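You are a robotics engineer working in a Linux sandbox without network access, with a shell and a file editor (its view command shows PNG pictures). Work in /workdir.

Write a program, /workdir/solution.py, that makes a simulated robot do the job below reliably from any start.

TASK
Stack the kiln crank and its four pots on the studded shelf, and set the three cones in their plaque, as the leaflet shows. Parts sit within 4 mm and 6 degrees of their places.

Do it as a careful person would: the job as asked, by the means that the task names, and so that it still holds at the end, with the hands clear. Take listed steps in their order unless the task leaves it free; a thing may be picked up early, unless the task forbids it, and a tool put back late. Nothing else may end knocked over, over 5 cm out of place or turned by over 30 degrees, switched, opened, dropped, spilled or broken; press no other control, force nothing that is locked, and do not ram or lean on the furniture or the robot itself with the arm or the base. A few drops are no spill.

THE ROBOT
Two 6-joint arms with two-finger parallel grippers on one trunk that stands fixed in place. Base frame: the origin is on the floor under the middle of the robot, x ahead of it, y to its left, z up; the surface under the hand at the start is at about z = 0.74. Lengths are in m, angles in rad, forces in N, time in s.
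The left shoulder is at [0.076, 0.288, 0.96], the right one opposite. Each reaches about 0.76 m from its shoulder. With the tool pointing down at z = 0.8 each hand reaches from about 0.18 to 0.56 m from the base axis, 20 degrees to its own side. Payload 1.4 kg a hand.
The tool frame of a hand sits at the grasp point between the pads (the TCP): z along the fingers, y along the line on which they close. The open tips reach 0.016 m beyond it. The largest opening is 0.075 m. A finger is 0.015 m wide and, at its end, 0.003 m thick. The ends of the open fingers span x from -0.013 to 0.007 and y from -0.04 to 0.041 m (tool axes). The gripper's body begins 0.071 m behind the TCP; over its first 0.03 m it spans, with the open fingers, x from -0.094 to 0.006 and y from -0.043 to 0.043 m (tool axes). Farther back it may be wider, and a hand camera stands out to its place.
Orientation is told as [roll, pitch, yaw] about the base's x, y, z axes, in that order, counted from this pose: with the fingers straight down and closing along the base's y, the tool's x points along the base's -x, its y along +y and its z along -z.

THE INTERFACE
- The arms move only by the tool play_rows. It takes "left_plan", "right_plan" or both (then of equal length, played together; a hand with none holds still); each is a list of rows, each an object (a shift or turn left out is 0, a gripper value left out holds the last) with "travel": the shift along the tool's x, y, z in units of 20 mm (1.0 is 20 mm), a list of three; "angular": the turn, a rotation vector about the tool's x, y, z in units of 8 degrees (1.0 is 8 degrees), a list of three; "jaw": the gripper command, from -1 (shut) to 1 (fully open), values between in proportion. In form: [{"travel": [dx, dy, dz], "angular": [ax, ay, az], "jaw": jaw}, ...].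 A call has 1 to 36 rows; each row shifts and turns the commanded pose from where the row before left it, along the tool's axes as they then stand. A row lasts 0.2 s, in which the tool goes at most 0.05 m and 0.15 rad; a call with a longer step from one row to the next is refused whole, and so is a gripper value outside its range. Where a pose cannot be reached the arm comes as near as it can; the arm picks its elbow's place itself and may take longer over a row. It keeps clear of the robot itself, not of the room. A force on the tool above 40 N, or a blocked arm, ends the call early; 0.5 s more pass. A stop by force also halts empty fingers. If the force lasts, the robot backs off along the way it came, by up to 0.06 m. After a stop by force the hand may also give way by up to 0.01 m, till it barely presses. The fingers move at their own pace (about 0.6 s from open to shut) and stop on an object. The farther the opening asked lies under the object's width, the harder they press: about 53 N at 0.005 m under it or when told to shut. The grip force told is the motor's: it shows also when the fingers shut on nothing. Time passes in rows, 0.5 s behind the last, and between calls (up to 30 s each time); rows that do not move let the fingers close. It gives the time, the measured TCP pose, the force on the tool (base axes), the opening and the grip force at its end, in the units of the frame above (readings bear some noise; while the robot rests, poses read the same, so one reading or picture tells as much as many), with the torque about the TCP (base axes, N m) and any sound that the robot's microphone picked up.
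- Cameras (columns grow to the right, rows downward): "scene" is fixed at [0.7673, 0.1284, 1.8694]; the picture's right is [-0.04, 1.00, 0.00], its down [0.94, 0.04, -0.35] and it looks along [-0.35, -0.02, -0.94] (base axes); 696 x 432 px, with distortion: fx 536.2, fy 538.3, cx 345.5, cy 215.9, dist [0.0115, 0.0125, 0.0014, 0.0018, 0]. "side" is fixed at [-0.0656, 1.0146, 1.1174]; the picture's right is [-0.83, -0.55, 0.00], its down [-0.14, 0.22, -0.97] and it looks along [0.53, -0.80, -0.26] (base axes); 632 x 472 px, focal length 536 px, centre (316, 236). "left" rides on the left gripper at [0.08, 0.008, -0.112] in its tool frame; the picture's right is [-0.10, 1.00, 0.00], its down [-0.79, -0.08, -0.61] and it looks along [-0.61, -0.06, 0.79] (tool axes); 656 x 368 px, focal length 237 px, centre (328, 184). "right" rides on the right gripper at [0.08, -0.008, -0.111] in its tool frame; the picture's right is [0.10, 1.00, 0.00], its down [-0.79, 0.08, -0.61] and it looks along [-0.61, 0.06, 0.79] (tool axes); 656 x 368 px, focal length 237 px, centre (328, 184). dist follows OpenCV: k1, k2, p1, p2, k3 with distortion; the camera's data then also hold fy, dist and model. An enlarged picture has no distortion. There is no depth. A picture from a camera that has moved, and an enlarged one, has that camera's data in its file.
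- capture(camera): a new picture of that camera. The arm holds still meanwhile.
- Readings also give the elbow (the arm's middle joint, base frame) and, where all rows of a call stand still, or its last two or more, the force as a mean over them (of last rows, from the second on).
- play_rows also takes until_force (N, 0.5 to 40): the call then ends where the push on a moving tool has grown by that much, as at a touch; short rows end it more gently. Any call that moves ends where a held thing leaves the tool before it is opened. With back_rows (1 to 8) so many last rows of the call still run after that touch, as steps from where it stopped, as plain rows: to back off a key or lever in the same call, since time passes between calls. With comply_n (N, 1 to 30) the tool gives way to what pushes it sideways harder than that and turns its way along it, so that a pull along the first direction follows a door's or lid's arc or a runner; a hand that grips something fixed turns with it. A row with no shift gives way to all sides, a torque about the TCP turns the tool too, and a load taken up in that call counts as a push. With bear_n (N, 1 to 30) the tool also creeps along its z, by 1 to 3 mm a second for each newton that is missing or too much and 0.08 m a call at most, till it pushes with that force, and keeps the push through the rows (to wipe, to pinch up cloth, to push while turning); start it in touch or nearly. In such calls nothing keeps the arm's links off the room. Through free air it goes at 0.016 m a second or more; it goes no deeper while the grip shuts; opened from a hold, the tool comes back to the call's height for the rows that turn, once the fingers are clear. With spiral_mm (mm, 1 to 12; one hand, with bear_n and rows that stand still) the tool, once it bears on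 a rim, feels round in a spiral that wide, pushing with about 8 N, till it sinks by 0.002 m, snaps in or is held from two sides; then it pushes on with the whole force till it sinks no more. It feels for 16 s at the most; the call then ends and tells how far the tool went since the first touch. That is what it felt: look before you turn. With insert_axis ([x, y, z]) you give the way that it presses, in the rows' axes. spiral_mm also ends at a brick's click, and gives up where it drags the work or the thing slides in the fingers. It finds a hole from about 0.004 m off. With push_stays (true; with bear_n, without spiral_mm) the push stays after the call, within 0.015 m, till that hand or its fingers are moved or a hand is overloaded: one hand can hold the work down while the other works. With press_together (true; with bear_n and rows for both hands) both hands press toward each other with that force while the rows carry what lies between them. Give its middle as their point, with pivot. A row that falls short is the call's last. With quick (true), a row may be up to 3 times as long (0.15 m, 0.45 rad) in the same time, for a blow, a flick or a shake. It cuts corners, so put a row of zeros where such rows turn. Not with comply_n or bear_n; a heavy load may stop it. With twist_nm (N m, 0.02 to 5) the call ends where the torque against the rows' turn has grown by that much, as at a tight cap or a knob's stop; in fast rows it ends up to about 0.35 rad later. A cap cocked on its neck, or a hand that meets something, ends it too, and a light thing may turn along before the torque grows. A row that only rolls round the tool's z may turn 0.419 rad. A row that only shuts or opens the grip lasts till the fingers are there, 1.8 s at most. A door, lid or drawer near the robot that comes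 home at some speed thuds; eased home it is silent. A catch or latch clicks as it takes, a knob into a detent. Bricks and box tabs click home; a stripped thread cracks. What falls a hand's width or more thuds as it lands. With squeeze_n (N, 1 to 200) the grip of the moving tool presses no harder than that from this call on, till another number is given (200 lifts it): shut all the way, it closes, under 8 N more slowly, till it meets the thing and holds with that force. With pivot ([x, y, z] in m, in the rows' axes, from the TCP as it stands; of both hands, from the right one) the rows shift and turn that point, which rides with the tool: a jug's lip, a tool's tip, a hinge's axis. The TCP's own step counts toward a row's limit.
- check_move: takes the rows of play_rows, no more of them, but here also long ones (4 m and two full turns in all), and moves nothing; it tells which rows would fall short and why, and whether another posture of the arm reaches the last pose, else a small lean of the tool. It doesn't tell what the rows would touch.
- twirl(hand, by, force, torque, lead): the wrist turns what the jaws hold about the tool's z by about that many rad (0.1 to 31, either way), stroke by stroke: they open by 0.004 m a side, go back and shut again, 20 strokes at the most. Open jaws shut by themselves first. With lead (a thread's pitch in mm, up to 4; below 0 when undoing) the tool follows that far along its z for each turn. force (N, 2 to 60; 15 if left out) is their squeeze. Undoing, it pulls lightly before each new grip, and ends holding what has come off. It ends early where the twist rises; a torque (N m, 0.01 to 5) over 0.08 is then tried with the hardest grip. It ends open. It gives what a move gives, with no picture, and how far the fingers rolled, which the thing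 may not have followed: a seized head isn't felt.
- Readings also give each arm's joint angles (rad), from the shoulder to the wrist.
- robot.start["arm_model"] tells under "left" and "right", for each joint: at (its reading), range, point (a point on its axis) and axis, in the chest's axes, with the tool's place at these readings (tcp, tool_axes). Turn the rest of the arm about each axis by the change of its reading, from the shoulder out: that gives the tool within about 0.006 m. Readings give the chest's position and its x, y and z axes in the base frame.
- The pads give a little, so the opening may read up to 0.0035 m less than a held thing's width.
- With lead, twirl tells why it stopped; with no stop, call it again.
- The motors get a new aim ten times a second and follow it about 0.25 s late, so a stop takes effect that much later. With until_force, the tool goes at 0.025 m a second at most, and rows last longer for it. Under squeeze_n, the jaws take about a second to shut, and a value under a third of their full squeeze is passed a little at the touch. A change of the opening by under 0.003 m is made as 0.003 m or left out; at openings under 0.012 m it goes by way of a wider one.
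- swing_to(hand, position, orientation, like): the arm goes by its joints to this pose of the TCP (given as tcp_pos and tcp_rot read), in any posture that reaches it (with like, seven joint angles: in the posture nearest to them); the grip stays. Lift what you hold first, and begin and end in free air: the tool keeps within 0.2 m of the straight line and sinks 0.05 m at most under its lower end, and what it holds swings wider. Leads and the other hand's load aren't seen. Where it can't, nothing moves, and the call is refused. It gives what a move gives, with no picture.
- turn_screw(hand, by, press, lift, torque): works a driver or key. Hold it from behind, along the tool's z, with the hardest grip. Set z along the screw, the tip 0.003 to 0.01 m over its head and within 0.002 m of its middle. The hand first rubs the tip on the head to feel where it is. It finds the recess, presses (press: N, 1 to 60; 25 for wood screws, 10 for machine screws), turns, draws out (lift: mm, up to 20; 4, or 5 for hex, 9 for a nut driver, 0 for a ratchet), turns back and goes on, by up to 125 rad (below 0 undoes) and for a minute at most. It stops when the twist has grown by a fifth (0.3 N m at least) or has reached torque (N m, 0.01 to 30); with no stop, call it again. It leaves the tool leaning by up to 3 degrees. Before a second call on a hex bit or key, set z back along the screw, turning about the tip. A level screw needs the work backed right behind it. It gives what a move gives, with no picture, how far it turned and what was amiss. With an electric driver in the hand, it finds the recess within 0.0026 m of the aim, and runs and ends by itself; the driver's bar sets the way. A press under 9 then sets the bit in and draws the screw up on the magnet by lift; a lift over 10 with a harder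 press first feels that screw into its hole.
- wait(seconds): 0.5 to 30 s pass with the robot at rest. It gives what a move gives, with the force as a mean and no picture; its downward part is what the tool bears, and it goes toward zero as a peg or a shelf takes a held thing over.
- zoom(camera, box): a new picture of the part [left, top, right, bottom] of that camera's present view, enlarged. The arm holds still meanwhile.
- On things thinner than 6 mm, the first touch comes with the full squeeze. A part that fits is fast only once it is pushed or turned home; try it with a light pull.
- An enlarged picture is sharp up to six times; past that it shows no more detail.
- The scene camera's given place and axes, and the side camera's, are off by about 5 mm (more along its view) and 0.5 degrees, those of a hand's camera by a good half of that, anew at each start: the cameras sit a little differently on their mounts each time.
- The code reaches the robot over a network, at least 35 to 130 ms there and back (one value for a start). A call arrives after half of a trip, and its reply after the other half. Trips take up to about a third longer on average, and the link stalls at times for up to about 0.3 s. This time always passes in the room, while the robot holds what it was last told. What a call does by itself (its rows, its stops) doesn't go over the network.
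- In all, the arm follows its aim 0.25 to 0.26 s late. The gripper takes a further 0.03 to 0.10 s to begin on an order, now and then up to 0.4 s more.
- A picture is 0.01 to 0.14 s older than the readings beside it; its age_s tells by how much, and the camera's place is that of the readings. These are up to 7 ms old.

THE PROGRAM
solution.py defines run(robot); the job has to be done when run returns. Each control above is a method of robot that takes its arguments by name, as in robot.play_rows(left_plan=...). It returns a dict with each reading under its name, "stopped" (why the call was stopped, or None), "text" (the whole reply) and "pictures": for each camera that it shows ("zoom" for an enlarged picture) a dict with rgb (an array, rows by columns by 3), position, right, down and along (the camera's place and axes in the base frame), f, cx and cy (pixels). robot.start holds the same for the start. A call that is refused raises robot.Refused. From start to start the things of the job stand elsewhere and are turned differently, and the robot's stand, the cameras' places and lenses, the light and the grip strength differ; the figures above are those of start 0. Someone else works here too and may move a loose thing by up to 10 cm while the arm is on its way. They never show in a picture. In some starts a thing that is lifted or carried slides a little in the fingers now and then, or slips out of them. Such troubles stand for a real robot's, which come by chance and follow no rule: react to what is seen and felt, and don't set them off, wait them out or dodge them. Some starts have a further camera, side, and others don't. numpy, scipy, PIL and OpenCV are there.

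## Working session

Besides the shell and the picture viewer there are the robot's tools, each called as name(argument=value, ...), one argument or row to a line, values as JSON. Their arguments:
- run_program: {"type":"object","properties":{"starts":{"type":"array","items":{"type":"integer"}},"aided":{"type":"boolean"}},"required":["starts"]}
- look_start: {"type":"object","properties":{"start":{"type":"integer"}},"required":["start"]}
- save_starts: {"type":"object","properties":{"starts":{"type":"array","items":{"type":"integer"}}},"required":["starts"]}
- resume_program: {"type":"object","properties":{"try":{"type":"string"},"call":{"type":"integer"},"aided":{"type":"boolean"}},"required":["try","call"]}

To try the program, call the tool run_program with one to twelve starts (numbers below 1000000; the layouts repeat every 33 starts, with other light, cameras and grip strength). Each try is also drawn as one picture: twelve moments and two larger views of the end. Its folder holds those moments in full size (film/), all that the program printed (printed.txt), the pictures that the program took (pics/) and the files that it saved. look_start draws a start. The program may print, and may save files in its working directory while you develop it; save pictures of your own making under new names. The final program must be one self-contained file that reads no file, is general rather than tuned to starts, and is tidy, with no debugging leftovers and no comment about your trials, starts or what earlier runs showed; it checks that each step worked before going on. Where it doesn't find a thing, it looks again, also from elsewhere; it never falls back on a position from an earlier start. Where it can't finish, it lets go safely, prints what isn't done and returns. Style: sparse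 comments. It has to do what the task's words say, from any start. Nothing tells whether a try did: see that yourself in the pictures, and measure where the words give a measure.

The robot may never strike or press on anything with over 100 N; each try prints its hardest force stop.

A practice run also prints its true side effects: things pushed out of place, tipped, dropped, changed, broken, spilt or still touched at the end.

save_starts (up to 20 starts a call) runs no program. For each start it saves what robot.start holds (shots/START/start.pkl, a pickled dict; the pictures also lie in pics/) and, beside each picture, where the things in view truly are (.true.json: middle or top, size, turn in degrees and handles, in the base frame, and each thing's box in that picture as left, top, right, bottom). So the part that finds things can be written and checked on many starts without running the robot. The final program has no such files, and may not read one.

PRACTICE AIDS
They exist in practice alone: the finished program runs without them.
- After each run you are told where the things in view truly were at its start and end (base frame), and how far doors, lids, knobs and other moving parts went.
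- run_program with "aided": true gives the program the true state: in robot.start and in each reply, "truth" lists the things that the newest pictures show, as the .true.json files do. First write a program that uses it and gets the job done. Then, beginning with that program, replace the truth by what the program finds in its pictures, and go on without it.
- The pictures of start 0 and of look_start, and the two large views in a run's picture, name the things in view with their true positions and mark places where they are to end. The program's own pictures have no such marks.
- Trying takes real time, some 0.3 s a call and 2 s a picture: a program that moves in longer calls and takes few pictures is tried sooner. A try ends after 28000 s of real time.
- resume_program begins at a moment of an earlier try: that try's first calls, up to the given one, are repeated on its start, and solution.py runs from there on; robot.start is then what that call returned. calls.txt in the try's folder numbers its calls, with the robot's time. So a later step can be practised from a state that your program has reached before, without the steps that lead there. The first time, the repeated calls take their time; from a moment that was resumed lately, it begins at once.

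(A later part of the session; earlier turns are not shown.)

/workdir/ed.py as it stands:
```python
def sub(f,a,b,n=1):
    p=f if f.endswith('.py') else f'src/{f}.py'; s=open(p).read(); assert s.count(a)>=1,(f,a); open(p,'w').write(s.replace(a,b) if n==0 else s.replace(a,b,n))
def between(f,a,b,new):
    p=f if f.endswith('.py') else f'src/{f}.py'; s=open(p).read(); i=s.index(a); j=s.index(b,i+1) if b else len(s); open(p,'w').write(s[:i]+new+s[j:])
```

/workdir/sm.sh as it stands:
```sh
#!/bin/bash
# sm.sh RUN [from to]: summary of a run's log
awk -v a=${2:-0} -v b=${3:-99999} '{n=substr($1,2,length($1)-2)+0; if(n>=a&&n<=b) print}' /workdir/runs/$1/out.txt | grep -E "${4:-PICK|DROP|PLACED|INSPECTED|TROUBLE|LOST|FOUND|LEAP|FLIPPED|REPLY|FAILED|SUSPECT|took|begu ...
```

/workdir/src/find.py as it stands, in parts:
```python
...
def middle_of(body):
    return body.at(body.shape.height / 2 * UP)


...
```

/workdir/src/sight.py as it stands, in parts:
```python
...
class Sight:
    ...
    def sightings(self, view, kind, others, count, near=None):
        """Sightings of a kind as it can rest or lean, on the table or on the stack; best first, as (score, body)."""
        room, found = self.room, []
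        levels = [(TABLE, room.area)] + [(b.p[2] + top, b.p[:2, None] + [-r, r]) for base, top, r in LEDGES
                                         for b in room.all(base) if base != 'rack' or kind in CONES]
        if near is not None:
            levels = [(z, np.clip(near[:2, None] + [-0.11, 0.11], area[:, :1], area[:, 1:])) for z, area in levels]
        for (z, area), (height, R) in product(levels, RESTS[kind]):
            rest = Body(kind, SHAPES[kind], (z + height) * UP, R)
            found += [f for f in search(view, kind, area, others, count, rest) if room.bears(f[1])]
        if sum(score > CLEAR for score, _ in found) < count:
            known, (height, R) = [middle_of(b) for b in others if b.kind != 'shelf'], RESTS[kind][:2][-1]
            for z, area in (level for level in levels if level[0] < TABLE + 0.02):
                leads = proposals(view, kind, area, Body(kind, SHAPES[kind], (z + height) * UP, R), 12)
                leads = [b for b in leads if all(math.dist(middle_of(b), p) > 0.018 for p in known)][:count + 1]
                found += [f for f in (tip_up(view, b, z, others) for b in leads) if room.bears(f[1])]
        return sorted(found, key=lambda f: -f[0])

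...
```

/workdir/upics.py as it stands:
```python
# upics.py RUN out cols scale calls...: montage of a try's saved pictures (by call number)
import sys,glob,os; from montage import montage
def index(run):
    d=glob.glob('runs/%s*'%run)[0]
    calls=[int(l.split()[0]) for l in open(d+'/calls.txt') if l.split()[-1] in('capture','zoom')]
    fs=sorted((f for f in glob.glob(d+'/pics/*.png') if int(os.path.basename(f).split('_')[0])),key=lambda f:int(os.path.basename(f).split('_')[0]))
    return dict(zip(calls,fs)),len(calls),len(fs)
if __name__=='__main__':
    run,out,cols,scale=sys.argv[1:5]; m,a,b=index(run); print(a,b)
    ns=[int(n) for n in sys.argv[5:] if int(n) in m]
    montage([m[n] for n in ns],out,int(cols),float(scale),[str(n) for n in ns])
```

run_program(
  starts=[2,9,22],
  aided=true,
)

```text
start 2: the program ran to its end; ended at 104 s after 48 calls; force stops 0; side effects: none; picture: runs/042_start2/film.png
truly, at the start (base frame, m): studded kiln shelf middle [0.583, 0.051, 0.752], turned -86.0 degrees; blue sake cup middle [0.667, -0.402, 0.768], turned -82.0 degrees; tall crank pillar middle [0.581, -0.098, 0.785], turned -5.0 degrees; tall crank pillar middle [0.644, -0.131, 0.785], turned -166.0 degrees; tall crank pillar middle [0.538, -0.227, 0.785], turned -93.0 degrees; three-armed setter middle [0.44, 0.272, 0.746], turned -103.0 degrees; pink ramekin middle [0.546, -0.422, 0.755], turned 100.0 degrees; short crank pillar middle [0.657, -0.214, 0.77], turned 107.0 degrees; short crank pillar middle [0.416, -0.095, 0.77], turned 164.0 degrees; short crank pillar middle [0.694, -0.148, 0.77], turned 75.0 degrees; three-armed setter middle [0.634, 0.284, 0.746], turned -90.0 degrees; green ramekin middle [0.465, -0.323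, 0.755], turned 67.0 degrees; short crank pillar middle [0.427, 0.014, 0.77], turned 36.0 degrees; short crank pillar middle [0.397, -0.361, 0.77], turned -27.0 degrees; short crank pillar middle [0.669, -0.306, 0.77], turned 144.0 degrees; three-armed setter middle [0.516, 0.484, 0.746], turned -109.0 degrees
truly, at the end (base frame, m): studded kiln shelf middle [0.583, 0.051, 0.752], turned -86.0 degrees; blue sake cup middle [0.667, -0.402, 0.768], turned -82.0 degrees; tall crank pillar middle [0.581, -0.098, 0.785], turned -5.0 degrees; tall crank pillar middle [0.644, -0.131, 0.785], turned -166.0 degrees; tall crank pillar middle [0.538, -0.227, 0.785], turned -93.0 degrees; three-armed setter middle [0.44, 0.272, 0.746], turned -103.0 degrees; pink ramekin middle [0.494, -0.379, 0.767], turned 42.0 degrees; short crank pillar middle [0.657, -0.214, 0.77], turned 107.0 degrees; short crank pillar middle [0.416, -0.095, 0.77], turned 164.0 degrees; short crank pillar middle [0.694, -0.148, 0.77], turned 75.0 degrees; three-armed setter middle [0.634, 0.284, 0.746], turned -90.0 degrees; green ramekin middle [0.465, -0.323, 0.755], turned 67.0 degrees; short crank pillar middle [0.427, 0.014, 0.77], turned 36.0 degrees; short crank pillar middle [0.397, -0.361, 0.77], turned -27.0 degrees; short crank pillar middle [0.669, -0.306, 0.77], turned 144.0 degrees; three-armed setter middle [0.516, 0.484, 0.746], turned -109.0 degrees
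_of(b) for b in others if b.kind != 'shelf'], RESTS[kind][:2][-1]
                          ~~~~~~~~~^^^
  File "/workdir/src/find.py", line 127, in middle_of
    return body.at(body.shape.height / 2 * UP)
                   ^^^^^^^^^^^^^^^^^
AttributeError: 'Shape' object has no attribute 'height'

start 9: the program ran to its end; ended at 106 s after 46 calls; force stops 0; side effects: none; picture: runs/042_start9/film.png
truly, at the start (base frame, m): studded kiln shelf middle [0.561, 0.257, 0.752], turned -89.0 degrees; blue sake cup middle [0.562, -0.083, 0.768], turned 45.0 degrees; tall crank pillar middle [0.41, 0.225, 0.785], turned 39.0 degrees; tall crank pillar middle [0.612, 0.119, 0.785], turned -159.0 degrees; tall crank pillar middle [0.51, 0.116, 0.785], turned 161.0 degrees; three-armed setter middle [0.427, 0.458, 0.746], turned -87.0 degrees; pink ramekin middle [0.669, -0.209, 0.755], turned -86.0 degrees; short crank pillar middle [0.512, 0.005, 0.77], turned -100.0 degrees; short crank pillar middle [0.381, -0.126, 0.77], turned -116.0 degrees; short crank pillar middle [0.361, 0.15, 0.77], turned -172.0 degrees; three-armed setter middle [0.636, 0.478, 0.746], turned -116.0 degrees; green ramekin middle [0.487, -0.209, 0.755], turned 152.0 degrees; short crank pillar middle [0.556, 0.069, 0.77], turned -20.0 degrees; short crank pillar middle [0.389, 0.29, 0.77], turned -108.0 degrees; short crank pillar middle [0.363, 0.233, 0.77], turned 23.0 degrees; three-armed setter middle [0.399, 0.657, 0.746], turned 43.0 degrees
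truly, at the end (base frame, m): studded kiln shelf middle [0.561, 0.257, 0.752], turned -89.0 degrees; blue sake cup middle [0.562, -0.083, 0.768], turned 45.0 degrees; tall crank pillar middle [0.41, 0.225, 0.785], turned 39.0 degrees; tall crank pillar middle [0.612, 0.119, 0.785], turned -159.0 degrees; tall crank pillar middle [0.51, 0.116, 0.785], turned 161.0 degrees; three-armed setter middle [0.427, 0.458, 0.746], turned -87.0 degrees; pink ramekin middle [0.547, -0.19, 0.767], turned -66.0 degrees; short crank pillar middle [0.512, 0.005, 0.77], turned -100.0 degrees; short crank pillar middle [0.381, -0.126, 0.77], turned -116.0 degrees; short crank pillar middle [0.361, 0.15, 0.77], turned -172.0 degrees; three-armed setter middle [0.636, 0.478, 0.746], turned -116.0 degrees; green ramekin middle [0.487, -0.209, 0.755], turned 152.0 degrees; short crank pillar middle [0.556, 0.069, 0.77], turned -20.0 degrees; short crank pillar middle [0.389, 0.29, 0.77], turned -108.0 degrees; short crank pillar middle [0.363, 0.233, 0.77], turned 23.0 degrees; three-armed setter middle [0.399, 0.657, 0.746], turned 43.0 degrees
_of(b) for b in others if b.kind != 'shelf'], RESTS[kind][:2][-1]
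                          ~~~~~~~~~^^^
  File "/workdir/src/find.py", line 127, in middle_of
    return body.at(body.shape.height / 2 * UP)
                   ^^^^^^^^^^^^^^^^^
AttributeError: 'Shape' object has no attribute 'height'

start 22: the program ran to its end; ended at 112 s after 49 calls; force stops 0; side effects: none; picture: runs/042_start22/film.png
truly, at the start (base frame, m): studded kiln shelf middle [0.443, 0.088, 0.752], turned -87.0 degrees; blue sake cup middle [0.529, -0.319, 0.768], turned -80.0 degrees; tall crank pillar middle [0.238, -0.001, 0.785], turned 4.0 degrees; tall crank pillar middle [0.52, -0.08, 0.785], turned 85.0 degrees; tall crank pillar middle [0.289, 0.04, 0.785], turned 98.0 degrees; three-armed setter middle [0.3, 0.315, 0.746], turned 9.0 degrees; pink ramekin middle [0.443, -0.173, 0.755], turned -91.0 degrees; short crank pillar middle [0.41, -0.375, 0.77], turned -5.0 degrees; short crank pillar middle [0.218, 0.064, 0.77], turned 158.0 degrees; short crank pillar middle [0.466, -0.103, 0.77], turned 0.0 degrees; three-armed setter middle [0.482, 0.344, 0.746], turned -93.0 degrees; green ramekin middle [0.335, -0.238, 0.755], turned -104.0 degrees; short crank pillar middle [0.366, -0.062, 0.77], turned -99.0 degrees; short crank pillar middle [0.386, -0.314, 0.77], turned -125.0 degrees; short crank pillar middle [0.238, -0.316, 0.77], turned -120.0 degrees; three-armed setter middle [0.411, 0.522, 0.746], turned -93.0 degrees
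truly, at the end (base frame, m): studded kiln shelf middle [0.443, 0.088, 0.752], turned -87.0 degrees; blue sake cup middle [0.529, -0.319, 0.768], turned -80.0 degrees; tall crank pillar middle [0.238, -0.001, 0.785], turned 4.0 degrees; tall crank pillar middle [0.52, -0.08, 0.785], turned 85.0 degrees; tall crank pillar middle [0.289, 0.04, 0.785], turned 98.0 degrees; three-armed setter middle [0.3, 0.315, 0.746], turned 9.0 degrees; pink ramekin middle [0.377, -0.192, 0.767], turned -33.0 degrees; short crank pillar middle [0.41, -0.375, 0.77], turned -5.0 degrees; short crank pillar middle [0.218, 0.064, 0.77], turned 158.0 degrees; short crank pillar middle [0.466, -0.103, 0.77], turned 0.0 degrees; three-armed setter middle [0.482, 0.344, 0.746], turned -93.0 degrees; green ramekin middle [0.335, -0.238, 0.755], turned -104.0 degrees; short crank pillar middle [0.366, -0.062, 0.77], turned -99.0 degrees; short crank pillar middle [0.386, -0.314, 0.77], turned -125.0 degrees; short crank pillar middle [0.238, -0.316, 0.77], turned -120.0 degrees; three-armed setter middle [0.411, 0.522, 0.746], turned -93.0 degrees
_of(b) for b in others if b.kind != 'shelf'], RESTS[kind][:2][-1]
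                          ~~~~~~~~~^^^
  File "/workdir/src/find.py", line 127, in middle_of
    return body.at(body.shape.height / 2 * UP)
                   ^^^^^^^^^^^^^^^^^
AttributeError: 'Shape' object has no attribute 'height'
```

```bash
cd /workdir && python - <<'EOF'
from ed import *
sub('sight',"""            known, (height, R) = [middle_of(b) for b in others if b.kind != 'shelf'], RESTS[kind][:2][-1]
""","""            known, (height, R) = [middle_of(b) for b in others if b.kind in (*RESTS, 'rack')], RESTS[kind][:2][-1]
""")
EOF
```

```text
(no output)
```

run_program(
  starts=[2,9,22],
  aided=true,
)

```text
start 2: the program ran to its end; ended at 1226 s after 649 calls; force stops 1, the hardest at 40 N; side effects: none; picture: runs/043_start2/film.png
truly, at the start (base frame, m): studded kiln shelf middle [0.583, 0.051, 0.752], turned -86.0 degrees; blue sake cup middle [0.667, -0.402, 0.768], turned -82.0 degrees; tall crank pillar middle [0.581, -0.098, 0.785], turned -5.0 degrees; tall crank pillar middle [0.644, -0.131, 0.785], turned -166.0 degrees; tall crank pillar middle [0.538, -0.227, 0.785], turned -93.0 degrees; three-armed setter middle [0.44, 0.272, 0.746], turned -103.0 degrees; pink ramekin middle [0.546, -0.422, 0.755], turned 100.0 degrees; short crank pillar middle [0.657, -0.214, 0.77], turned 107.0 degrees; short crank pillar middle [0.416, -0.095, 0.77], turned 164.0 degrees; short crank pillar middle [0.694, -0.148, 0.77], turned 75.0 degrees; three-armed setter middle [0.634, 0.284, 0.746], turned -90.0 degrees; green ramekin middle [0.465, -0.323, 0.755], turned 67.0 degrees; short crank pillar middle [0.427, 0.014, 0.77], turned 36.0 degrees; short crank pillar middle [0.397, -0.361, 0.77], turned -27.0 degrees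; short crank pillar middle [0.669, -0.306, 0.77], turned 144.0 degrees; three-armed setter middle [0.516, 0.484, 0.746], turned -109.0 degrees
truly, at the end (base frame, m): studded kiln shelf middle [0.583, 0.051, 0.752], turned -86.0 degrees; blue sake cup middle [0.606, 0.052, 0.784], turned -100.0 degrees; tall crank pillar middle [0.678, 0.058, 0.801], turned 27.0 degrees; tall crank pillar middle [0.636, -0.103, 0.753], turned -176.0 degrees; tall crank pillar middle [0.573, -0.013, 0.801], turned -73.0 degrees; three-armed setter middle [0.477, 0.284, 0.746], turned -150.0 degrees; pink ramekin middle [0.384, 0.499, 0.755], turned 6.0 degrees; short crank pillar middle [0.367, 0.004, 0.77], turned 167.0 degrees; short crank pillar middle [0.416, -0.095, 0.77], turned 164.0 degrees; short crank pillar middle [0.694, -0.148, 0.77], turned 75.0 degrees; three-armed setter middle [0.634, 0.284, 0.746], turned -90.0 degrees; green ramekin middle [0.465, -0.323, 0.755], turned 67.0 degrees; short crank pillar middle [0.43, 0.187, 0.77], turned 146.0 degrees; short crank pillar middle [0.397, -0.361, 0.77], turned -27.0 degrees; short crank pillar middle [0.669, -0.306, 0.77], turned 144.0 degrees; three-armed setter middle [0.544, 0.445, 0.746], turned -119.0 degrees
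dev abort

start 9: the program ran to its end; ended at 835 s after 441 calls; force stops 0; side effects: none; picture: runs/043_start9/film.png
truly, at the start (base frame, m): studded kiln shelf middle [0.561, 0.257, 0.752], turned -89.0 degrees; blue sake cup middle [0.562, -0.083, 0.768], turned 45.0 degrees; tall crank pillar middle [0.41, 0.225, 0.785], turned 39.0 degrees; tall crank pillar middle [0.612, 0.119, 0.785], turned -159.0 degrees; tall crank pillar middle [0.51, 0.116, 0.785], turned 161.0 degrees; three-armed setter middle [0.427, 0.458, 0.746], turned -87.0 degrees; pink ramekin middle [0.669, -0.209, 0.755], turned -86.0 degrees; short crank pillar middle [0.512, 0.005, 0.77], turned -100.0 degrees; short crank pillar middle [0.381, -0.126, 0.77], turned -116.0 degrees; short crank pillar middle [0.361, 0.15, 0.77], turned -172.0 degrees; three-armed setter middle [0.636, 0.478, 0.746], turned -116.0 degrees; green ramekin middle [0.487, -0.209, 0.755], turned 152.0 degrees; short crank pillar middle [0.556, 0.069, 0.77], turned -20.0 degrees; short crank pillar middle [0.389, 0.29, 0.77], turned -108.0 degrees; short crank pillar middle [0.363, 0.233, 0.77], turned 23.0 degrees; three-armed setter middle [0.399, 0.657, 0.746], turned 43.0 degrees
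truly, at the end (base frame, m): studded kiln shelf middle [0.561, 0.257, 0.752], turned -89.0 degrees; blue sake cup middle [0.464, -0.077, 0.768], turned 60.0 degrees; tall crank pillar middle [0.517, 0.496, 0.785], turned -129.0 degrees; tall crank pillar middle [0.612, 0.119, 0.785], turned -159.0 degrees; tall crank pillar middle [0.51, 0.116, 0.785], turned 161.0 degrees; three-armed setter middle [0.472, 0.421, 0.746], turned -85.0 degrees; pink ramekin middle [0.413, -0.239, 0.755], turned 18.0 degrees; short crank pillar middle [0.512, 0.005, 0.77], turned -100.0 degrees; short crank pillar middle [0.381, -0.126, 0.77], turned -116.0 degrees; short crank pillar middle [0.361, 0.15, 0.77], turned -172.0 degrees; three-armed setter middle [0.597, 0.575, 0.746], turned -74.0 degrees; green ramekin middle [0.485, -0.21, 0.755], turned 152.0 degrees; short crank pillar middle [0.556, 0.069, 0.77], turned -20.0 degrees; short crank pillar middle [0.389, 0.29, 0.77], turned -108.0 degrees; short crank pillar middle [0.403, 0.184, 0.77], turned 53.0 degrees; three-armed setter middle [0.399, 0.657, 0.746], turned 43.0 degrees

start 22: the program ran to its end; ended at 768 s after 478 calls; force stops 0; side effects: crank pillar is still touched; picture: runs/043_start22/film.png
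truly, at the start (base frame, m): studded kiln shelf middle [0.443, 0.088, 0.752], turned -87.0 degrees; blue sake cup middle [0.529, -0.319, 0.768], turned -80.0 degrees; tall crank pillar middle [0.238, -0.001, 0.785], turned 4.0 degrees; tall crank pillar middle [0.52, -0.08, 0.785], turned 85.0 degrees; tall crank pillar middle [0.289, 0.04, 0.785], turned 98.0 degrees; three-armed setter middle [0.3, 0.315, 0.746], turned 9.0 degrees; pink ramekin middle [0.443, -0.173, 0.755], turned -91.0 degrees; short crank pillar middle [0.41, -0.375, 0.77], turned -5.0 degrees; short crank pillar middle [0.218, 0.064, 0.77], turned 158.0 degrees; short crank pillar middle [0.466, -0.103, 0.77], turned 0.0 degrees; three-armed setter middle [0.482, 0.344, 0.746], turned -93.0 degrees; green ramekin middle [0.335, -0.238, 0.755], turned -104.0 degrees; short crank pillar middle [0.366, -0.062, 0.77], turned -99.0 degrees; short crank pillar middle [0.386, -0.314, 0.77], turned -125.0 degrees; short crank pillar middle [0.238, -0.316, 0.77], turned -120.0 degrees; three-armed setter middle [0.411, 0.522, 0.746], turned -93.0 degrees
truly, at the end (base frame, m): studded kiln shelf middle [0.443, 0.087, 0.752], turned -87.0 degrees; blue sake cup middle [0.465, 0.089, 0.784], turned -39.0 degrees; tall crank pillar middle [0.446, 0.31, 0.82], turned -24.0 degrees; tall crank pillar middle [0.537, 0.092, 0.801], turned 74.0 degrees; tall crank pillar middle [0.433, 0.025, 0.801], turned 85.0 degrees; three-armed setter middle [0.3, 0.315, 0.746], turned 9.0 degrees; pink ramekin middle [0.245, 0.548, 0.755], turned 137.0 degrees; short crank pillar middle [0.41, -0.375, 0.77], turned -5.0 degrees; short crank pillar middle [0.218, 0.064, 0.77], turned 158.0 degrees; short crank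 pillar middle [0.466, -0.103, 0.77], turned 0.0 degrees; three-armed setter middle [0.484, 0.344, 0.746], turned -92.0 degrees; green ramekin middle [0.335, -0.238, 0.755], turned -104.0 degrees; short crank pillar middle [0.366, -0.062, 0.77], turned -99.0 degrees; short crank pillar middle [0.386, -0.314, 0.77], turned -125.0 degrees; short crank pillar middle [0.238, -0.316, 0.77], turned -120.0 degrees; three-armed setter middle [0.378, 0.482, 0.746], turned -150.0 degrees
place
    d = self.twist(thing)
  File "/workdir/src/vision.py", line 204, in twist
    return spread @ self.x[part]
           ~~~~~~~^~~~~~~~~~~~~~
ValueError: matmul: Input operand 1 has a mismatch in its core dimension 0, with gufunc signature (n?,k),(k,m?)->(n?,m?) (size 2 is different from 6)
```

```bash
cd /workdir; for s in 2 9 22; do echo == $s; ./sm.sh 043_start$s 0 9999 "EXP|PICK|TROUBLE|LOST|FOUND|FLIPPED|REPLY|FAILED|took|Error" | cut -c1-120; done
```

```text
== 2
[28] PICK pink right [545.8 -426.2 740. ] -> [536.5 -417. 740. ] tilt 20 pt [0. 0. 17.] cost 0.0+0.0
[46] EXP let go pink at [487.2 -351.5 774.8]
[46] LOST pink [487.2 -351.5 774.8]
[61] FOUND pink [504. -353.6 767.6] lean 90
[61] PICK pink right [504. -353.6 767.6] -> [384.6 -165.1 767.4] tilt 90 pt [0. 0. 15.] cost 0.0+0.5
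[89] PICK pink left [385. -164.6 767.4] -> [374. 495.5 740. ] tilt 30 pt [0. 0. 15.] cost 0.2+0.1
[121] EXP tidy; missing {}
[121] PICK setter left [489.8 488.2 740. ] -> [536.5 470.5 740. ] tilt 10 pt [0. 44. 6.] cost 0.0+0.0
[135] REPLY stopped in row 8 (left hand): the held thing left the tool; the commanded pose is now the measured one ['sto
[135] TROUBLE the left arm was stopped: stopped in row 8 (left hand): the held thing left the tool; the commanded pose i
[136] LOST setter [554.1 418.1 788.7]
[139] FOUND setter [518.8 451. 740. ] lean 0
[139] EXP tidy; missing {}
[139] PICK tall right [641.1 -133.2 740. ] -> [361.5 -4.5 740. ] tilt 46 pt [0. 0. 56.] cost 0.3+0.0
[159] EXP let go tall at [629.1 -50.9 760.2]
[159] LOST tall [629.1 -50.9 760.2]
[174] FOUND tall [629.8 -60. 752.4] lean 90
[174] PICK blue right [667.4 -404.7 740. ] -> [600.6 50.4 756. ] tilt 50 pt [0. 0. 38.] cost 1.0+0.1
[215] PICK tall left [577.6 -101.1 740. ] -> [672.2 56.6 756. ] tilt 54 pt [0. 0. 56.] cost 0.5+0.0
[250] PICK tall right [535.8 -230.5 740. ] -> [569.6 -14.9 756. ] tilt 41 pt [0. 0. 56.] cost 1.0+0.0
[280] TROUBLE no arm can bring a tall part to its place
[282] TROUBLE no arm can bring a tall part to its place
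[284] TROUBLE no arm can bring a tall part to its place
[285] TROUBLE no arm can bring a tall part to its place
[286] TROUBLE no arm can bring a tall part to its place
[287] TROUBLE no arm can bring a tall part to its place
[288] EXP gave up
[288] PICK plaque right [393.4 91.8 740. ] -> [399. 83. 740.] tilt 20 pt [0. 0. 9.] cost 0.0+0.0
[307] REPLY stopped in row 1 (right hand): the force on the tool passed its limit at 40 N (the readings are from after t
[307] EXP let go plaque at [485.8 65. 794.4]
[307] LOST plaque [485.8 65. 794.4]
[325] FOUND plaque [485.9 54.6 756. ] lean 0
[328] LOST short [422.7 9.5 740. ]
[335] FOUND short [647.8 -206.7 741.3] lean 12
[335] PICK short right [647.8 -206.7 741.3] -> [361.5 -4.5 740. ] tilt 54 pt [0. 0. 26.] cost 0.9+0.0
[341] TROUBLE the short has shifted
[343] PICK short right [653.6 -215.8 740. ] -> [361.5 -4.5 740. ] tilt 54 pt [0. 0. 26.] cost 0.5+0.0
[356] TROUBLE the short is not where it was
[369] LOST short [655.5 -216.6 740. ]
[370] FOUND short [376.5 46.9 752.4] lean 90
[418] TROUBLE the short does not go home
[461] PICK short left [378.5 49.5 752.4] -> [411.5 183. 740. ] tilt 45 pt [0. 0. 29.] cost 0.9+0.4
[486] TROUBLE no arm can bring a tall part to its place
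[488] TROUBLE no arm can bring a tall part to its place
[490] TROUBLE no arm can bring a tall part to its place
[491] TROUBLE no arm can bring a tall part to its place
[492] TROUBLE no arm can bring a tall part to its place
[493] TROUBLE no arm can bring a tall part to its place
[494] EXP gave up
[494] PICK setter left [414.5 272.2 740. ] -> [461.5 295.5 740. ] tilt 0 pt [0. 44. 6.] cost 0.1+0.0
[513] EXP let go setter at [520.6 163.3 768. ]
[513] LOST setter [520.6 163.3 768. ]
[518] FOUND setter [521.9 162.5 757.2] lean 13
[518] PICK setter left [521.9 162.5 757.2] -> [461.5 295.5 740. ] tilt 10 pt [0. 44. 6.] cost 0.0+0.0
[545] TROUBLE no arm can bring a tall part to its place
[547] TROUBLE no arm can bring a tall part to its place
[549] TROUBLE no arm can bring a tall part to its place
[551] TROUBLE no arm can bring a tall part to its place
[552] TROUBLE no arm can bring a tall part to its place
[553] TROUBLE no arm can bring a tall part to its place
[554] TROUBLE no arm can bring a tall part to its place
[555] TROUBLE no arm can bring a tall part to its place
[556] TROUBLE no arm can bring a tall part to its place
[557] TROUBLE no arm can bring a tall part to its place
[558] EXP gave up
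[558] PICK blue left [602.1 50.4 756. ] -> [386.5 220.5 740. ] tilt 41 pt [0. 0. 38.] cost 0.0+0.0
[576] EXP let go blue at [568.9 153.8 759.6]
[576] LOST blue [568.9 153.8 759.6]
[590] FOUND blue [568.1 153.9 752.2] lean 28
[590] PICK blue left [568.1 153.9 752.2] -> [411.5 -17. 740. ] tilt 30 pt [0. 0. 38.] cost 0.1+0.0
[617] PICK blue left [411.7 -16.5 740. ] -> [600.5 50.2 756. ] tilt 35 pt [0. 0. 38.] cost 1.0+0.1
[643] TROUBLE no arm can bring a tall part to its place
[645] TROUBLE no arm can bring a tall part to its place
[647] TROUBLE no arm can bring a tall part to its place
[648] TROUBLE no arm can bring a tall part to its place
[649] TROUBLE no arm can bring a tall part to its place
[650] took 1323s
== 9
[13] FOUND rack [436.3 57. 740. ] lean 0
[13] FOUND red [434.9 21. 745.1] lean 0
[13] FOUND teal [441.7 92.6 745.1] lean 0
[13] FOUND purple [438.3 56.8 745.1] lean 0
[15] FOUND plaque [365.7 41.7 740. ] lean 0
[26] PICK pink right [670.7 -209.8 740. ] -> [388.5 -204.5 740. ] tilt 41 pt [0. 0. 17.] cost 0.0+0.0
[42] EXP let go pink at [518.2 -199.4 775. ]
[42] LOST pink [518.2 -199.4 775. ]
[47] FOUND pink [546.6 -235.9 768.1] lean 90
[47] PICK pink right [546.6 -235.9 768.1] -> [411.6 -65.1 767.4] tilt 102 pt [0. 0. 15.] cost 0.0+0.4
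[72] PICK pink right [409.7 -66.5 767.4] -> [413.5 -242. 740. ] tilt 52 pt [0. 0. 15.] cost 0.4+0.0
[100] EXP tidy; missing {}
[100] PICK setter left [404.4 455.5 740. ] -> [488.5 533. 740. ] tilt 10 pt [0. 44. 6.] cost 0.1+0.0
[106] TROUBLE the setter is not where it was
[109] LOST setter [404.4 455.5 740. ]
[110] FOUND setter [450.2 418. 740. ] lean 0
[110] EXP tidy; missing {}
[110] PICK tall left [407.2 224.2 740. ] -> [401. 183. 740.] tilt 10 pt [0. 0. 56.] cost 0.0+0.0
[127] EXP let go tall at [442.6 206.4 759. ]
[127] LOST tall [442.6 206.4 759. ]
[140] FOUND tall [431.6 207.3 752.4] lean 90
[140] PICK tall left [431.6 207.3 752.4] -> [488.5 590.6 752.1] tilt 90 pt [0. 0. 30.] cost 0.0+0.1
[166] PICK tall left [457.3 578.1 752.1] -> [513.5 495.5 740. ] tilt 78 pt [0. 0. 81.] cost 0.4+0.1
[187] TROUBLE the shelf is not where it was
[215] EXP tidy; missing {}
[215] PICK plaque left [365.6 42. 740. ] -> [401. -54.5 740. ] tilt 35 pt [0. 0. 9.] cost 0.2+0.0
[233] EXP let go plaque at [665.2 311.9 759.8]
[233] LOST plaque [665.2 311.9 759.8]
[246] FOUND plaque [664.4 312.1 756. ] lean 0
[246] EXP tidy; missing {}
[246] PICK setter left [615.5 485.8 740. ] -> [563.5 570.5 740. ] tilt 50 pt [0. 44. 6.] cost 0.6+0.0
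[265] EXP let go setter at [557.1 378.6 762.8]
[265] LOST setter [557.1 378.6 762.8]
[278] FOUND setter [556.8 379.6 759.6] lean 11
[278] PICK setter left [556.8 379.6 759.6] -> [601. 633. 740.] tilt 41 pt [0. 44. 6.] cost 0.5+0.0
[282] TROUBLE the setter has shifted
[284] PICK setter left [556. 382.4 754.4] -> [563.5 570.5 740. ] tilt 41 pt [0. 44. 6.] cost 0.0+0.1
[309] EXP tidy; missing {}
[309] PICK blue right [562.4 -83.9 740. ] -> [463.5 -54.5 740. ] tilt 28 pt [0. 0. 38.] cost 0.0+0.0
[326] EXP nowhere blue
[339] PICK yellow right [617.9 12.6 740. ] -> [376. -17. 740.] tilt 46 pt [0. 0. 23.5] cost 0.1+0.0
[357] EXP let go yellow at [515.7 -199.4 774.8]
[357] LOST yellow [515.7 -199.4 774.8]
[362] FOUND yellow [515.6 -198.7 756.9] lean 67
[362] PICK yellow right [515.6 -198.7 756.9] -> [390.4 -68.9 767.9] tilt 78 pt [0. 0. 23.5] cost 0.0+0.3
[392] TROUBLE the yellow is not where it was
[404] LOST yellow [389.6 -69.4 767.9]
[405] FOUND yellow [396.3 -86.6 780.8] lean 180
[405] PICK yellow right [396.3 -86.6 780.8] -> [601. -124.9 767.9] tilt 130 pt [0. 0. 23.5] cost 1.8+0.6
[410] FLIPPED yellow 1 0.49/259->0.83/294
[410] TROUBLE the yellow has shifted
[412] EXP tidy; missing {}
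[412] PICK short left [360.5 231.1 740. ] -> [413.5 183. 740. ] tilt 20 pt [0. 0. 26.] cost 0.0+0.0
[427] EXP nowhere short
[441] took 896s
== 22
[27] PICK pink right [438.4 -168.5 740. ] -> [422. -223.5 740. ] tilt 20 pt [0. 0. 17.] cost 0.0+0.0
[44] EXP let go pink at [353.3 -211.7 774.2]
[44] LOST pink [353.3 -211.7 774.2]
[50] FOUND pink [350.6 -194.8 765.8] lean 89
[50] PICK pink left [350.6 -194.8 765.8] -> [234.5 551.5 740. ] tilt 38 pt [0. 0. 15.] cost 3.0+0.1
[88] EXP tidy; missing {}
[88] PICK setter left [382. 528.1 740. ] -> [459.5 526.5 740. ] tilt 10 pt [0. 44. 6.] cost 0.0+0.0
[105] EXP let go setter at [456.3 425.8 754.9]
[105] LOST setter [456.3 425.8 754.9]
[110] FOUND setter [456.3 425.5 748.3] lean 8
[110] PICK setter left [456.3 425.5 748.3] -> [359.5 501.5 740. ] tilt 10 pt [0. 44. 6.] cost 0.0+0.0
[138] EXP tidy; missing {}
[138] PICK tall left [231.7 1.2 740. ] -> [472. 251.5 740. ] tilt 10 pt [0. 0. 56.] cost 0.0+0.0
[158] EXP let go tall at [387.6 193.2 759. ]
[158] LOST tall [387.6 193.2 759. ]
[163] FOUND tall [397.3 204.8 752.4] lean 90
[163] PICK tall left [397.3 204.8 752.4] -> [322. 564. 740.] tilt 45 pt [0. 0. 30.] cost 1.1+0.3
[189] EXP tidy; missing {}
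[189] PICK plaque left [271.2 169.2 740. ] -> [497. 264. 740.] tilt 10 pt [0. 0. 9.] cost 0.2+0.0
[208] EXP let go plaque at [429.9 197.8 763.5]
[208] LOST plaque [429.9 197.8 763.5]
[221] FOUND plaque [435. 203.2 755.9] lean 180
[221] PICK blue right [526.3 -314.1 740. ] -> [458.4 93.6 756. ] tilt 35 pt [0. 0. 38.] cost 0.6+0.0
[248] PICK blue right [510.2 -310.9 740. ] -> [458.4 93.6 756. ] tilt 35 pt [0. 0. 38.] cost 0.5+0.0
[274] PICK tall right [515.1 -74.4 740. ] -> [530. 97.4 756. ] tilt 46 pt [0. 0. 56.] cost 0.5+0.0
[306] PICK tall right [282.9 43.1 740. ] -> [425.6 28.7 756. ] tilt 20 pt [0. 0. 56.] cost 0.5+0.0
[333] PICK tall left [334.2 587.9 740. ] -> [418.7 153.5 756. ] tilt 20 pt [0. 0. 56.] cost 1.5+0.0
[361] TROUBLE the plaque is not where it was
[412] TROUBLE the tall does not go home
[462] TROUBLE the tall does not go home
[464] EXP gave up
[464] PICK setter left [454.3 349.7 740. ] -> [409.5 -123.5 740. ] tilt 28 pt [0. 44. 6.] cost 0.2+0.2
ValueError: matmul: Input operand 1 has a mismatch in its core dimension 0, with gufunc signature (n?,k),(k,m?)->(n?,m?)
[478] took 922s
```

```bash
cd /workdir && python - <<'EOF'
from upics import index
for r,a,b in (('043_start22',208,225),('043_start22',350,415),('043_start2',306,345)):
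    m,_,_=index(r); print(r,[(k,m[k].split('/')[-1][4:-4]) for k in sorted(m) if a<=k<=b])
EOF
./sm.sh 043_start22 333 480 "." | grep -v shift | head -70
```

```text
043_start22 [(212, 'left'), (215, 'zoom'), (216, 'zoom'), (217, 'zoom'), (218, 'zoom'), (219, 'zoom'), (220, 'zoom'), (221, 'zoom'), (224, 'right'), (225, 'zoom')]
043_start22 [(351, 'left'), (352, 'zoom'), (354, 'left'), (355, 'zoom'), (360, 'left'), (361, 'zoom'), (364, 'left'), (366, 'left'), (367, 'zoom'), (369, 'left'), (370, 'zoom'), (375, 'left'), (376, 'zoom'), (380, 'left'), (381, 'zoom'), (385, 'left'), (386, 'zoom'), (395, 'left'), (396, 'zoom'), (405, 'left'), (406, 'zoom')]
043_start2 [(311, 'right'), (312, 'zoom'), (313, 'zoom'), (314, 'zoom'), (317, 'zoom'), (318, 'zoom'), (319, 'zoom'), (320, 'zoom'), (321, 'zoom'), (322, 'zoom'), (323, 'zoom'), (324, 'zoom'), (325, 'zoom'), (328, 'left'), (330, 'left'), (332, 'left'), (334, 'left'), (335, 'zoom'), (340, 'right'), (341, 'zoom'), (345, 'right')]
[333] look r [0.2 -0.3 0. -0.4 0. -0.2] 0.86/2009 tall [0.1 -0.5 0. 0. 0. 0. ] 0.82/493 2s
[333] PLACED tall [0.5 0.7 0. ] vs shelf [62. -35.2 16. ] yaw 0.0 t=636
[333] PICK tall left [334.2 587.9 740. ] -> [418.7 153.5 756. ] tilt 20 pt [0. 0. 56.] cost 1.5+0.0
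[339] look l [-0.5 1.4 -0.1 1.2 -0.8 0.6] 0.92/1026 tall [0.6 -0.3 0. 0. 0. 0. ] 0.86/493 2s
[341] settle [0.9 0.3 0.1] in 1
[344] look l [0.2 -0.2 -0.5 -1.5 -0.1 0.1] 0.88/1067 tall [-0.2 -0.1 0. 0. 0. 0. ] 0.77/506 2s
[345] settle [-0.3 0.4 0.3] in 1
[346] grip 24.0 28.9
[349] noflip tall 1 0.80/364->0.66/331
[349] look l [0. -0.1 -0.3 0.5 0. -0.4] 0.90/791 tall [0.6 0.3 0.3 1.7 -2.7 -0.2] 0.80/366 2s
[351] LEAP plaque [4.9 -0.7 0. ] [-0. -0. 10.] 0.30->0.63/167
[352] noflip tall 1 0.80/325->0.65/295
[352] look l [-0.1 0.6 -0.1 -2. 0.4 -0.2] 0.84/2295 tall [0.7 -0.2 -2.2 -1. -8.4 -0.1] 0.78/327 4s
[354] LEAP plaque [2.7 6.1 0. ] [0. 0. -6.4] 0.32->0.65/176
[355] noflip tall 1 0.81/341->0.66/301
[355] look l [0. -0.3 0.1 0.4 -0.9 -0.9] 0.84/2334 tall [0.7 -0.3 -2.3 -1.3 -7.8 -0.2] 0.80/340 4s
[357] settle [-2.1 1.4 -4.8] in 2
[361] noflip tall 1 0.80/348->0.65/307
[361] look l [-0.3 -0.1 0.1 -1. -0.2 -0.1] 0.78/2347 tall [0.5 -0.2 -2.3 -0.6 -5.6 -0.2] 0.79/353 SUSPECT [('plaque', '0.29/415')] 5s
[361] TROUBLE the plaque is not where it was
[364] LEAP plaque [-5. -2.5 0. ] [-0. -0. 3.2] 0.25->0.60/141
[364] noflip tall 1 0.73/109->0.59/100
[364] look l [0.2 0.1 0.3 -0.7 -0.3 1. ] 0.87/1012 tall [0.7 -0.3 -2.1 -2.3 -12. -0.2] 0.75/111 2s
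[367] noflip tall 1 0.81/330->0.64/304
[367] look l [0. 0.3 -0. -0.7 -0.1 0.7] 0.83/2314 tall [0.4 -0.2 -2.2 -0. -4.9 -0.2] 0.80/329 3s
[369] LEAP plaque [5. 4.6 0. ] [0. 0. -2.8] 0.35->0.65/178
[370] noflip tall 1 0.78/345->0.65/300
[370] look l [-0.3 -0.5 0.2 -0.4 -0.1 -0.6] 0.83/2345 tall [0.5 -0.2 -2.3 -0.6 -5.8 -0.2] 0.78/344 4s
[372] settle [-0.4 0.9 -4.7] in 2
[376] noflip tall 1 0.79/348->0.66/306
[376] look l [-0.3 -0.3 -0.3 -1. -0.5 0.6] 0.81/2362 tall [-0. -0. -2.2 2.7 3.8 -0.2] 0.80/350 3s
[377] settle [-1.3 0.6 -4.8] in 1
[381] noflip tall 1 0.80/348->0.65/306
[381] look l [0.2 0.4 -0.1 -0.4 -0. 0.7] 0.81/2378 tall [-0.3 0.1 -2.2 3.8 7.7 -0.2] 0.80/348 3s
[382] settle [0.2 -0.1 -4.6] in 1
[386] noflip tall 1 0.80/344->0.65/301
[386] look l [-0.4 -0. -0.3 1.5 0.2 -0.9] 0.82/2349 tall [-0.4 0.1 -2.1 4.3 9.6 -0.2] 0.80/347 3s
[388] settle [-0.8 0.1 -4.3] in 2
[396] noflip tall 1 0.80/352->0.66/307
[396] look l [-0.1 0. -0. 0.1 -0.4 0.3] 0.82/2362 tall [-1.9 0.6 -2. 12. 33.1 -0.4] 0.79/352 3s
[398] settle [-1.2 0.8 -4.5] in 2
[406] noflip tall 1 0.78/344->0.66/303
[406] look l [-0.3 -0.3 0. 0.4 -1. 0.6] 0.81/2352 tall [-3.4 1. -1.8 18.1 58.6 -0.5] 0.78/343 3s
[407] settle [-2.4 0.6 -5. ] in 1
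[412] TROUBLE the tall does not go home
[416] LEAP plaque [-2.1 -5.8 0. ] [-0. -0. 11.9] 0.29->0.66/172
[417] noflip tall 1 0.79/332->0.65/307
[417] look l [-0.4 -0.1 -0. -0.8 0.3 -0.3] 0.84/2329 tall [-4.5 1.2 -1.7 21.7 77.4 -1. ] 0.79/329 3s
[419] LEAP plaque [4.4 8.1 0. ] [0. -0. -6.8] 0.29->0.58/187
[420] noflip tall 1 0.78/345->0.66/300
[420] look l [-0.1 -0. -0. -0.5 -0.3 0.3] 0.82/2348 tall [-4.6 1.2 -1.8 21.4 79.2 -0.3] 0.78/341 3s
[422] settle [-3. 1. -4.8] in 2
[426] noflip tall 1 0.79/342->0.68/303
[426] look l [-0.3 -0.4 -0.1 -0.2 -0.7 -0.5] 0.82/2335 tall [-4.7 1.2 -1.8 21.8 81. -0.6] 0.78/342 3s
[427] settle [-2.6 1.6 -5.3] in 1
[431] noflip tall 1 0.77/344->0.68/298
[431] look l [0.3 0.5 -0.2 -0.4 0.2 1.1] 0.81/2336 tall [-4.7 1.2 -1.8 22.1 81.7 -0.3] 0.78/341 3s
[433] settle [-2.3 1.2 -4.5] in 2
[437] noflip tall 1 0.79/343->0.67/305
[437] look l [-0.4 -0.1 -0.1 -1. 0.1 0.9] 0.81/2359 tall [-4.9 1.2 -1.8 22.1 83.5 -0.4] 0.78/343 3s
[438] settle [-1.8 1. -4.9] in 1
[445] LEAP plaque [-0.2 -1.8 0. ] [-0. 0. 4.4] 0.36->0.63/182
[446] noflip tall 1 0.78/345->0.65/316
[446] look l [0.2 0.1 0.4 -1.1 -0.3 1.1] 0.83/2356 tall [-5.9 1.5 -1.7 26.1 101. -0.6] 0.79/347 3s
[448] settle [-5.3 1.1 -5.1] in 2
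[455] LEAP plaque [2.2 1.9 0. ] [0. -0. -3.3] 0.30->0.56/193
[456] noflip tall 1 0.79/340->0.65/298
[456] look l [-0.1 0. -0.2 1.2 -0.6 -0.5] 0.80/2307 tall [-7.5 1.9 -1.7 32.5 127.8 -0.4] 0.79/340 4s
[457] settle [-3.2 0.4 -4.6] in 1
[462] TROUBLE the tall does not go home
```

```bash
cd /workdir && python upics.py 043_start22 tmp/a.png 2 1.1 221 212 360 361 406 455
```

```text
189 189
```

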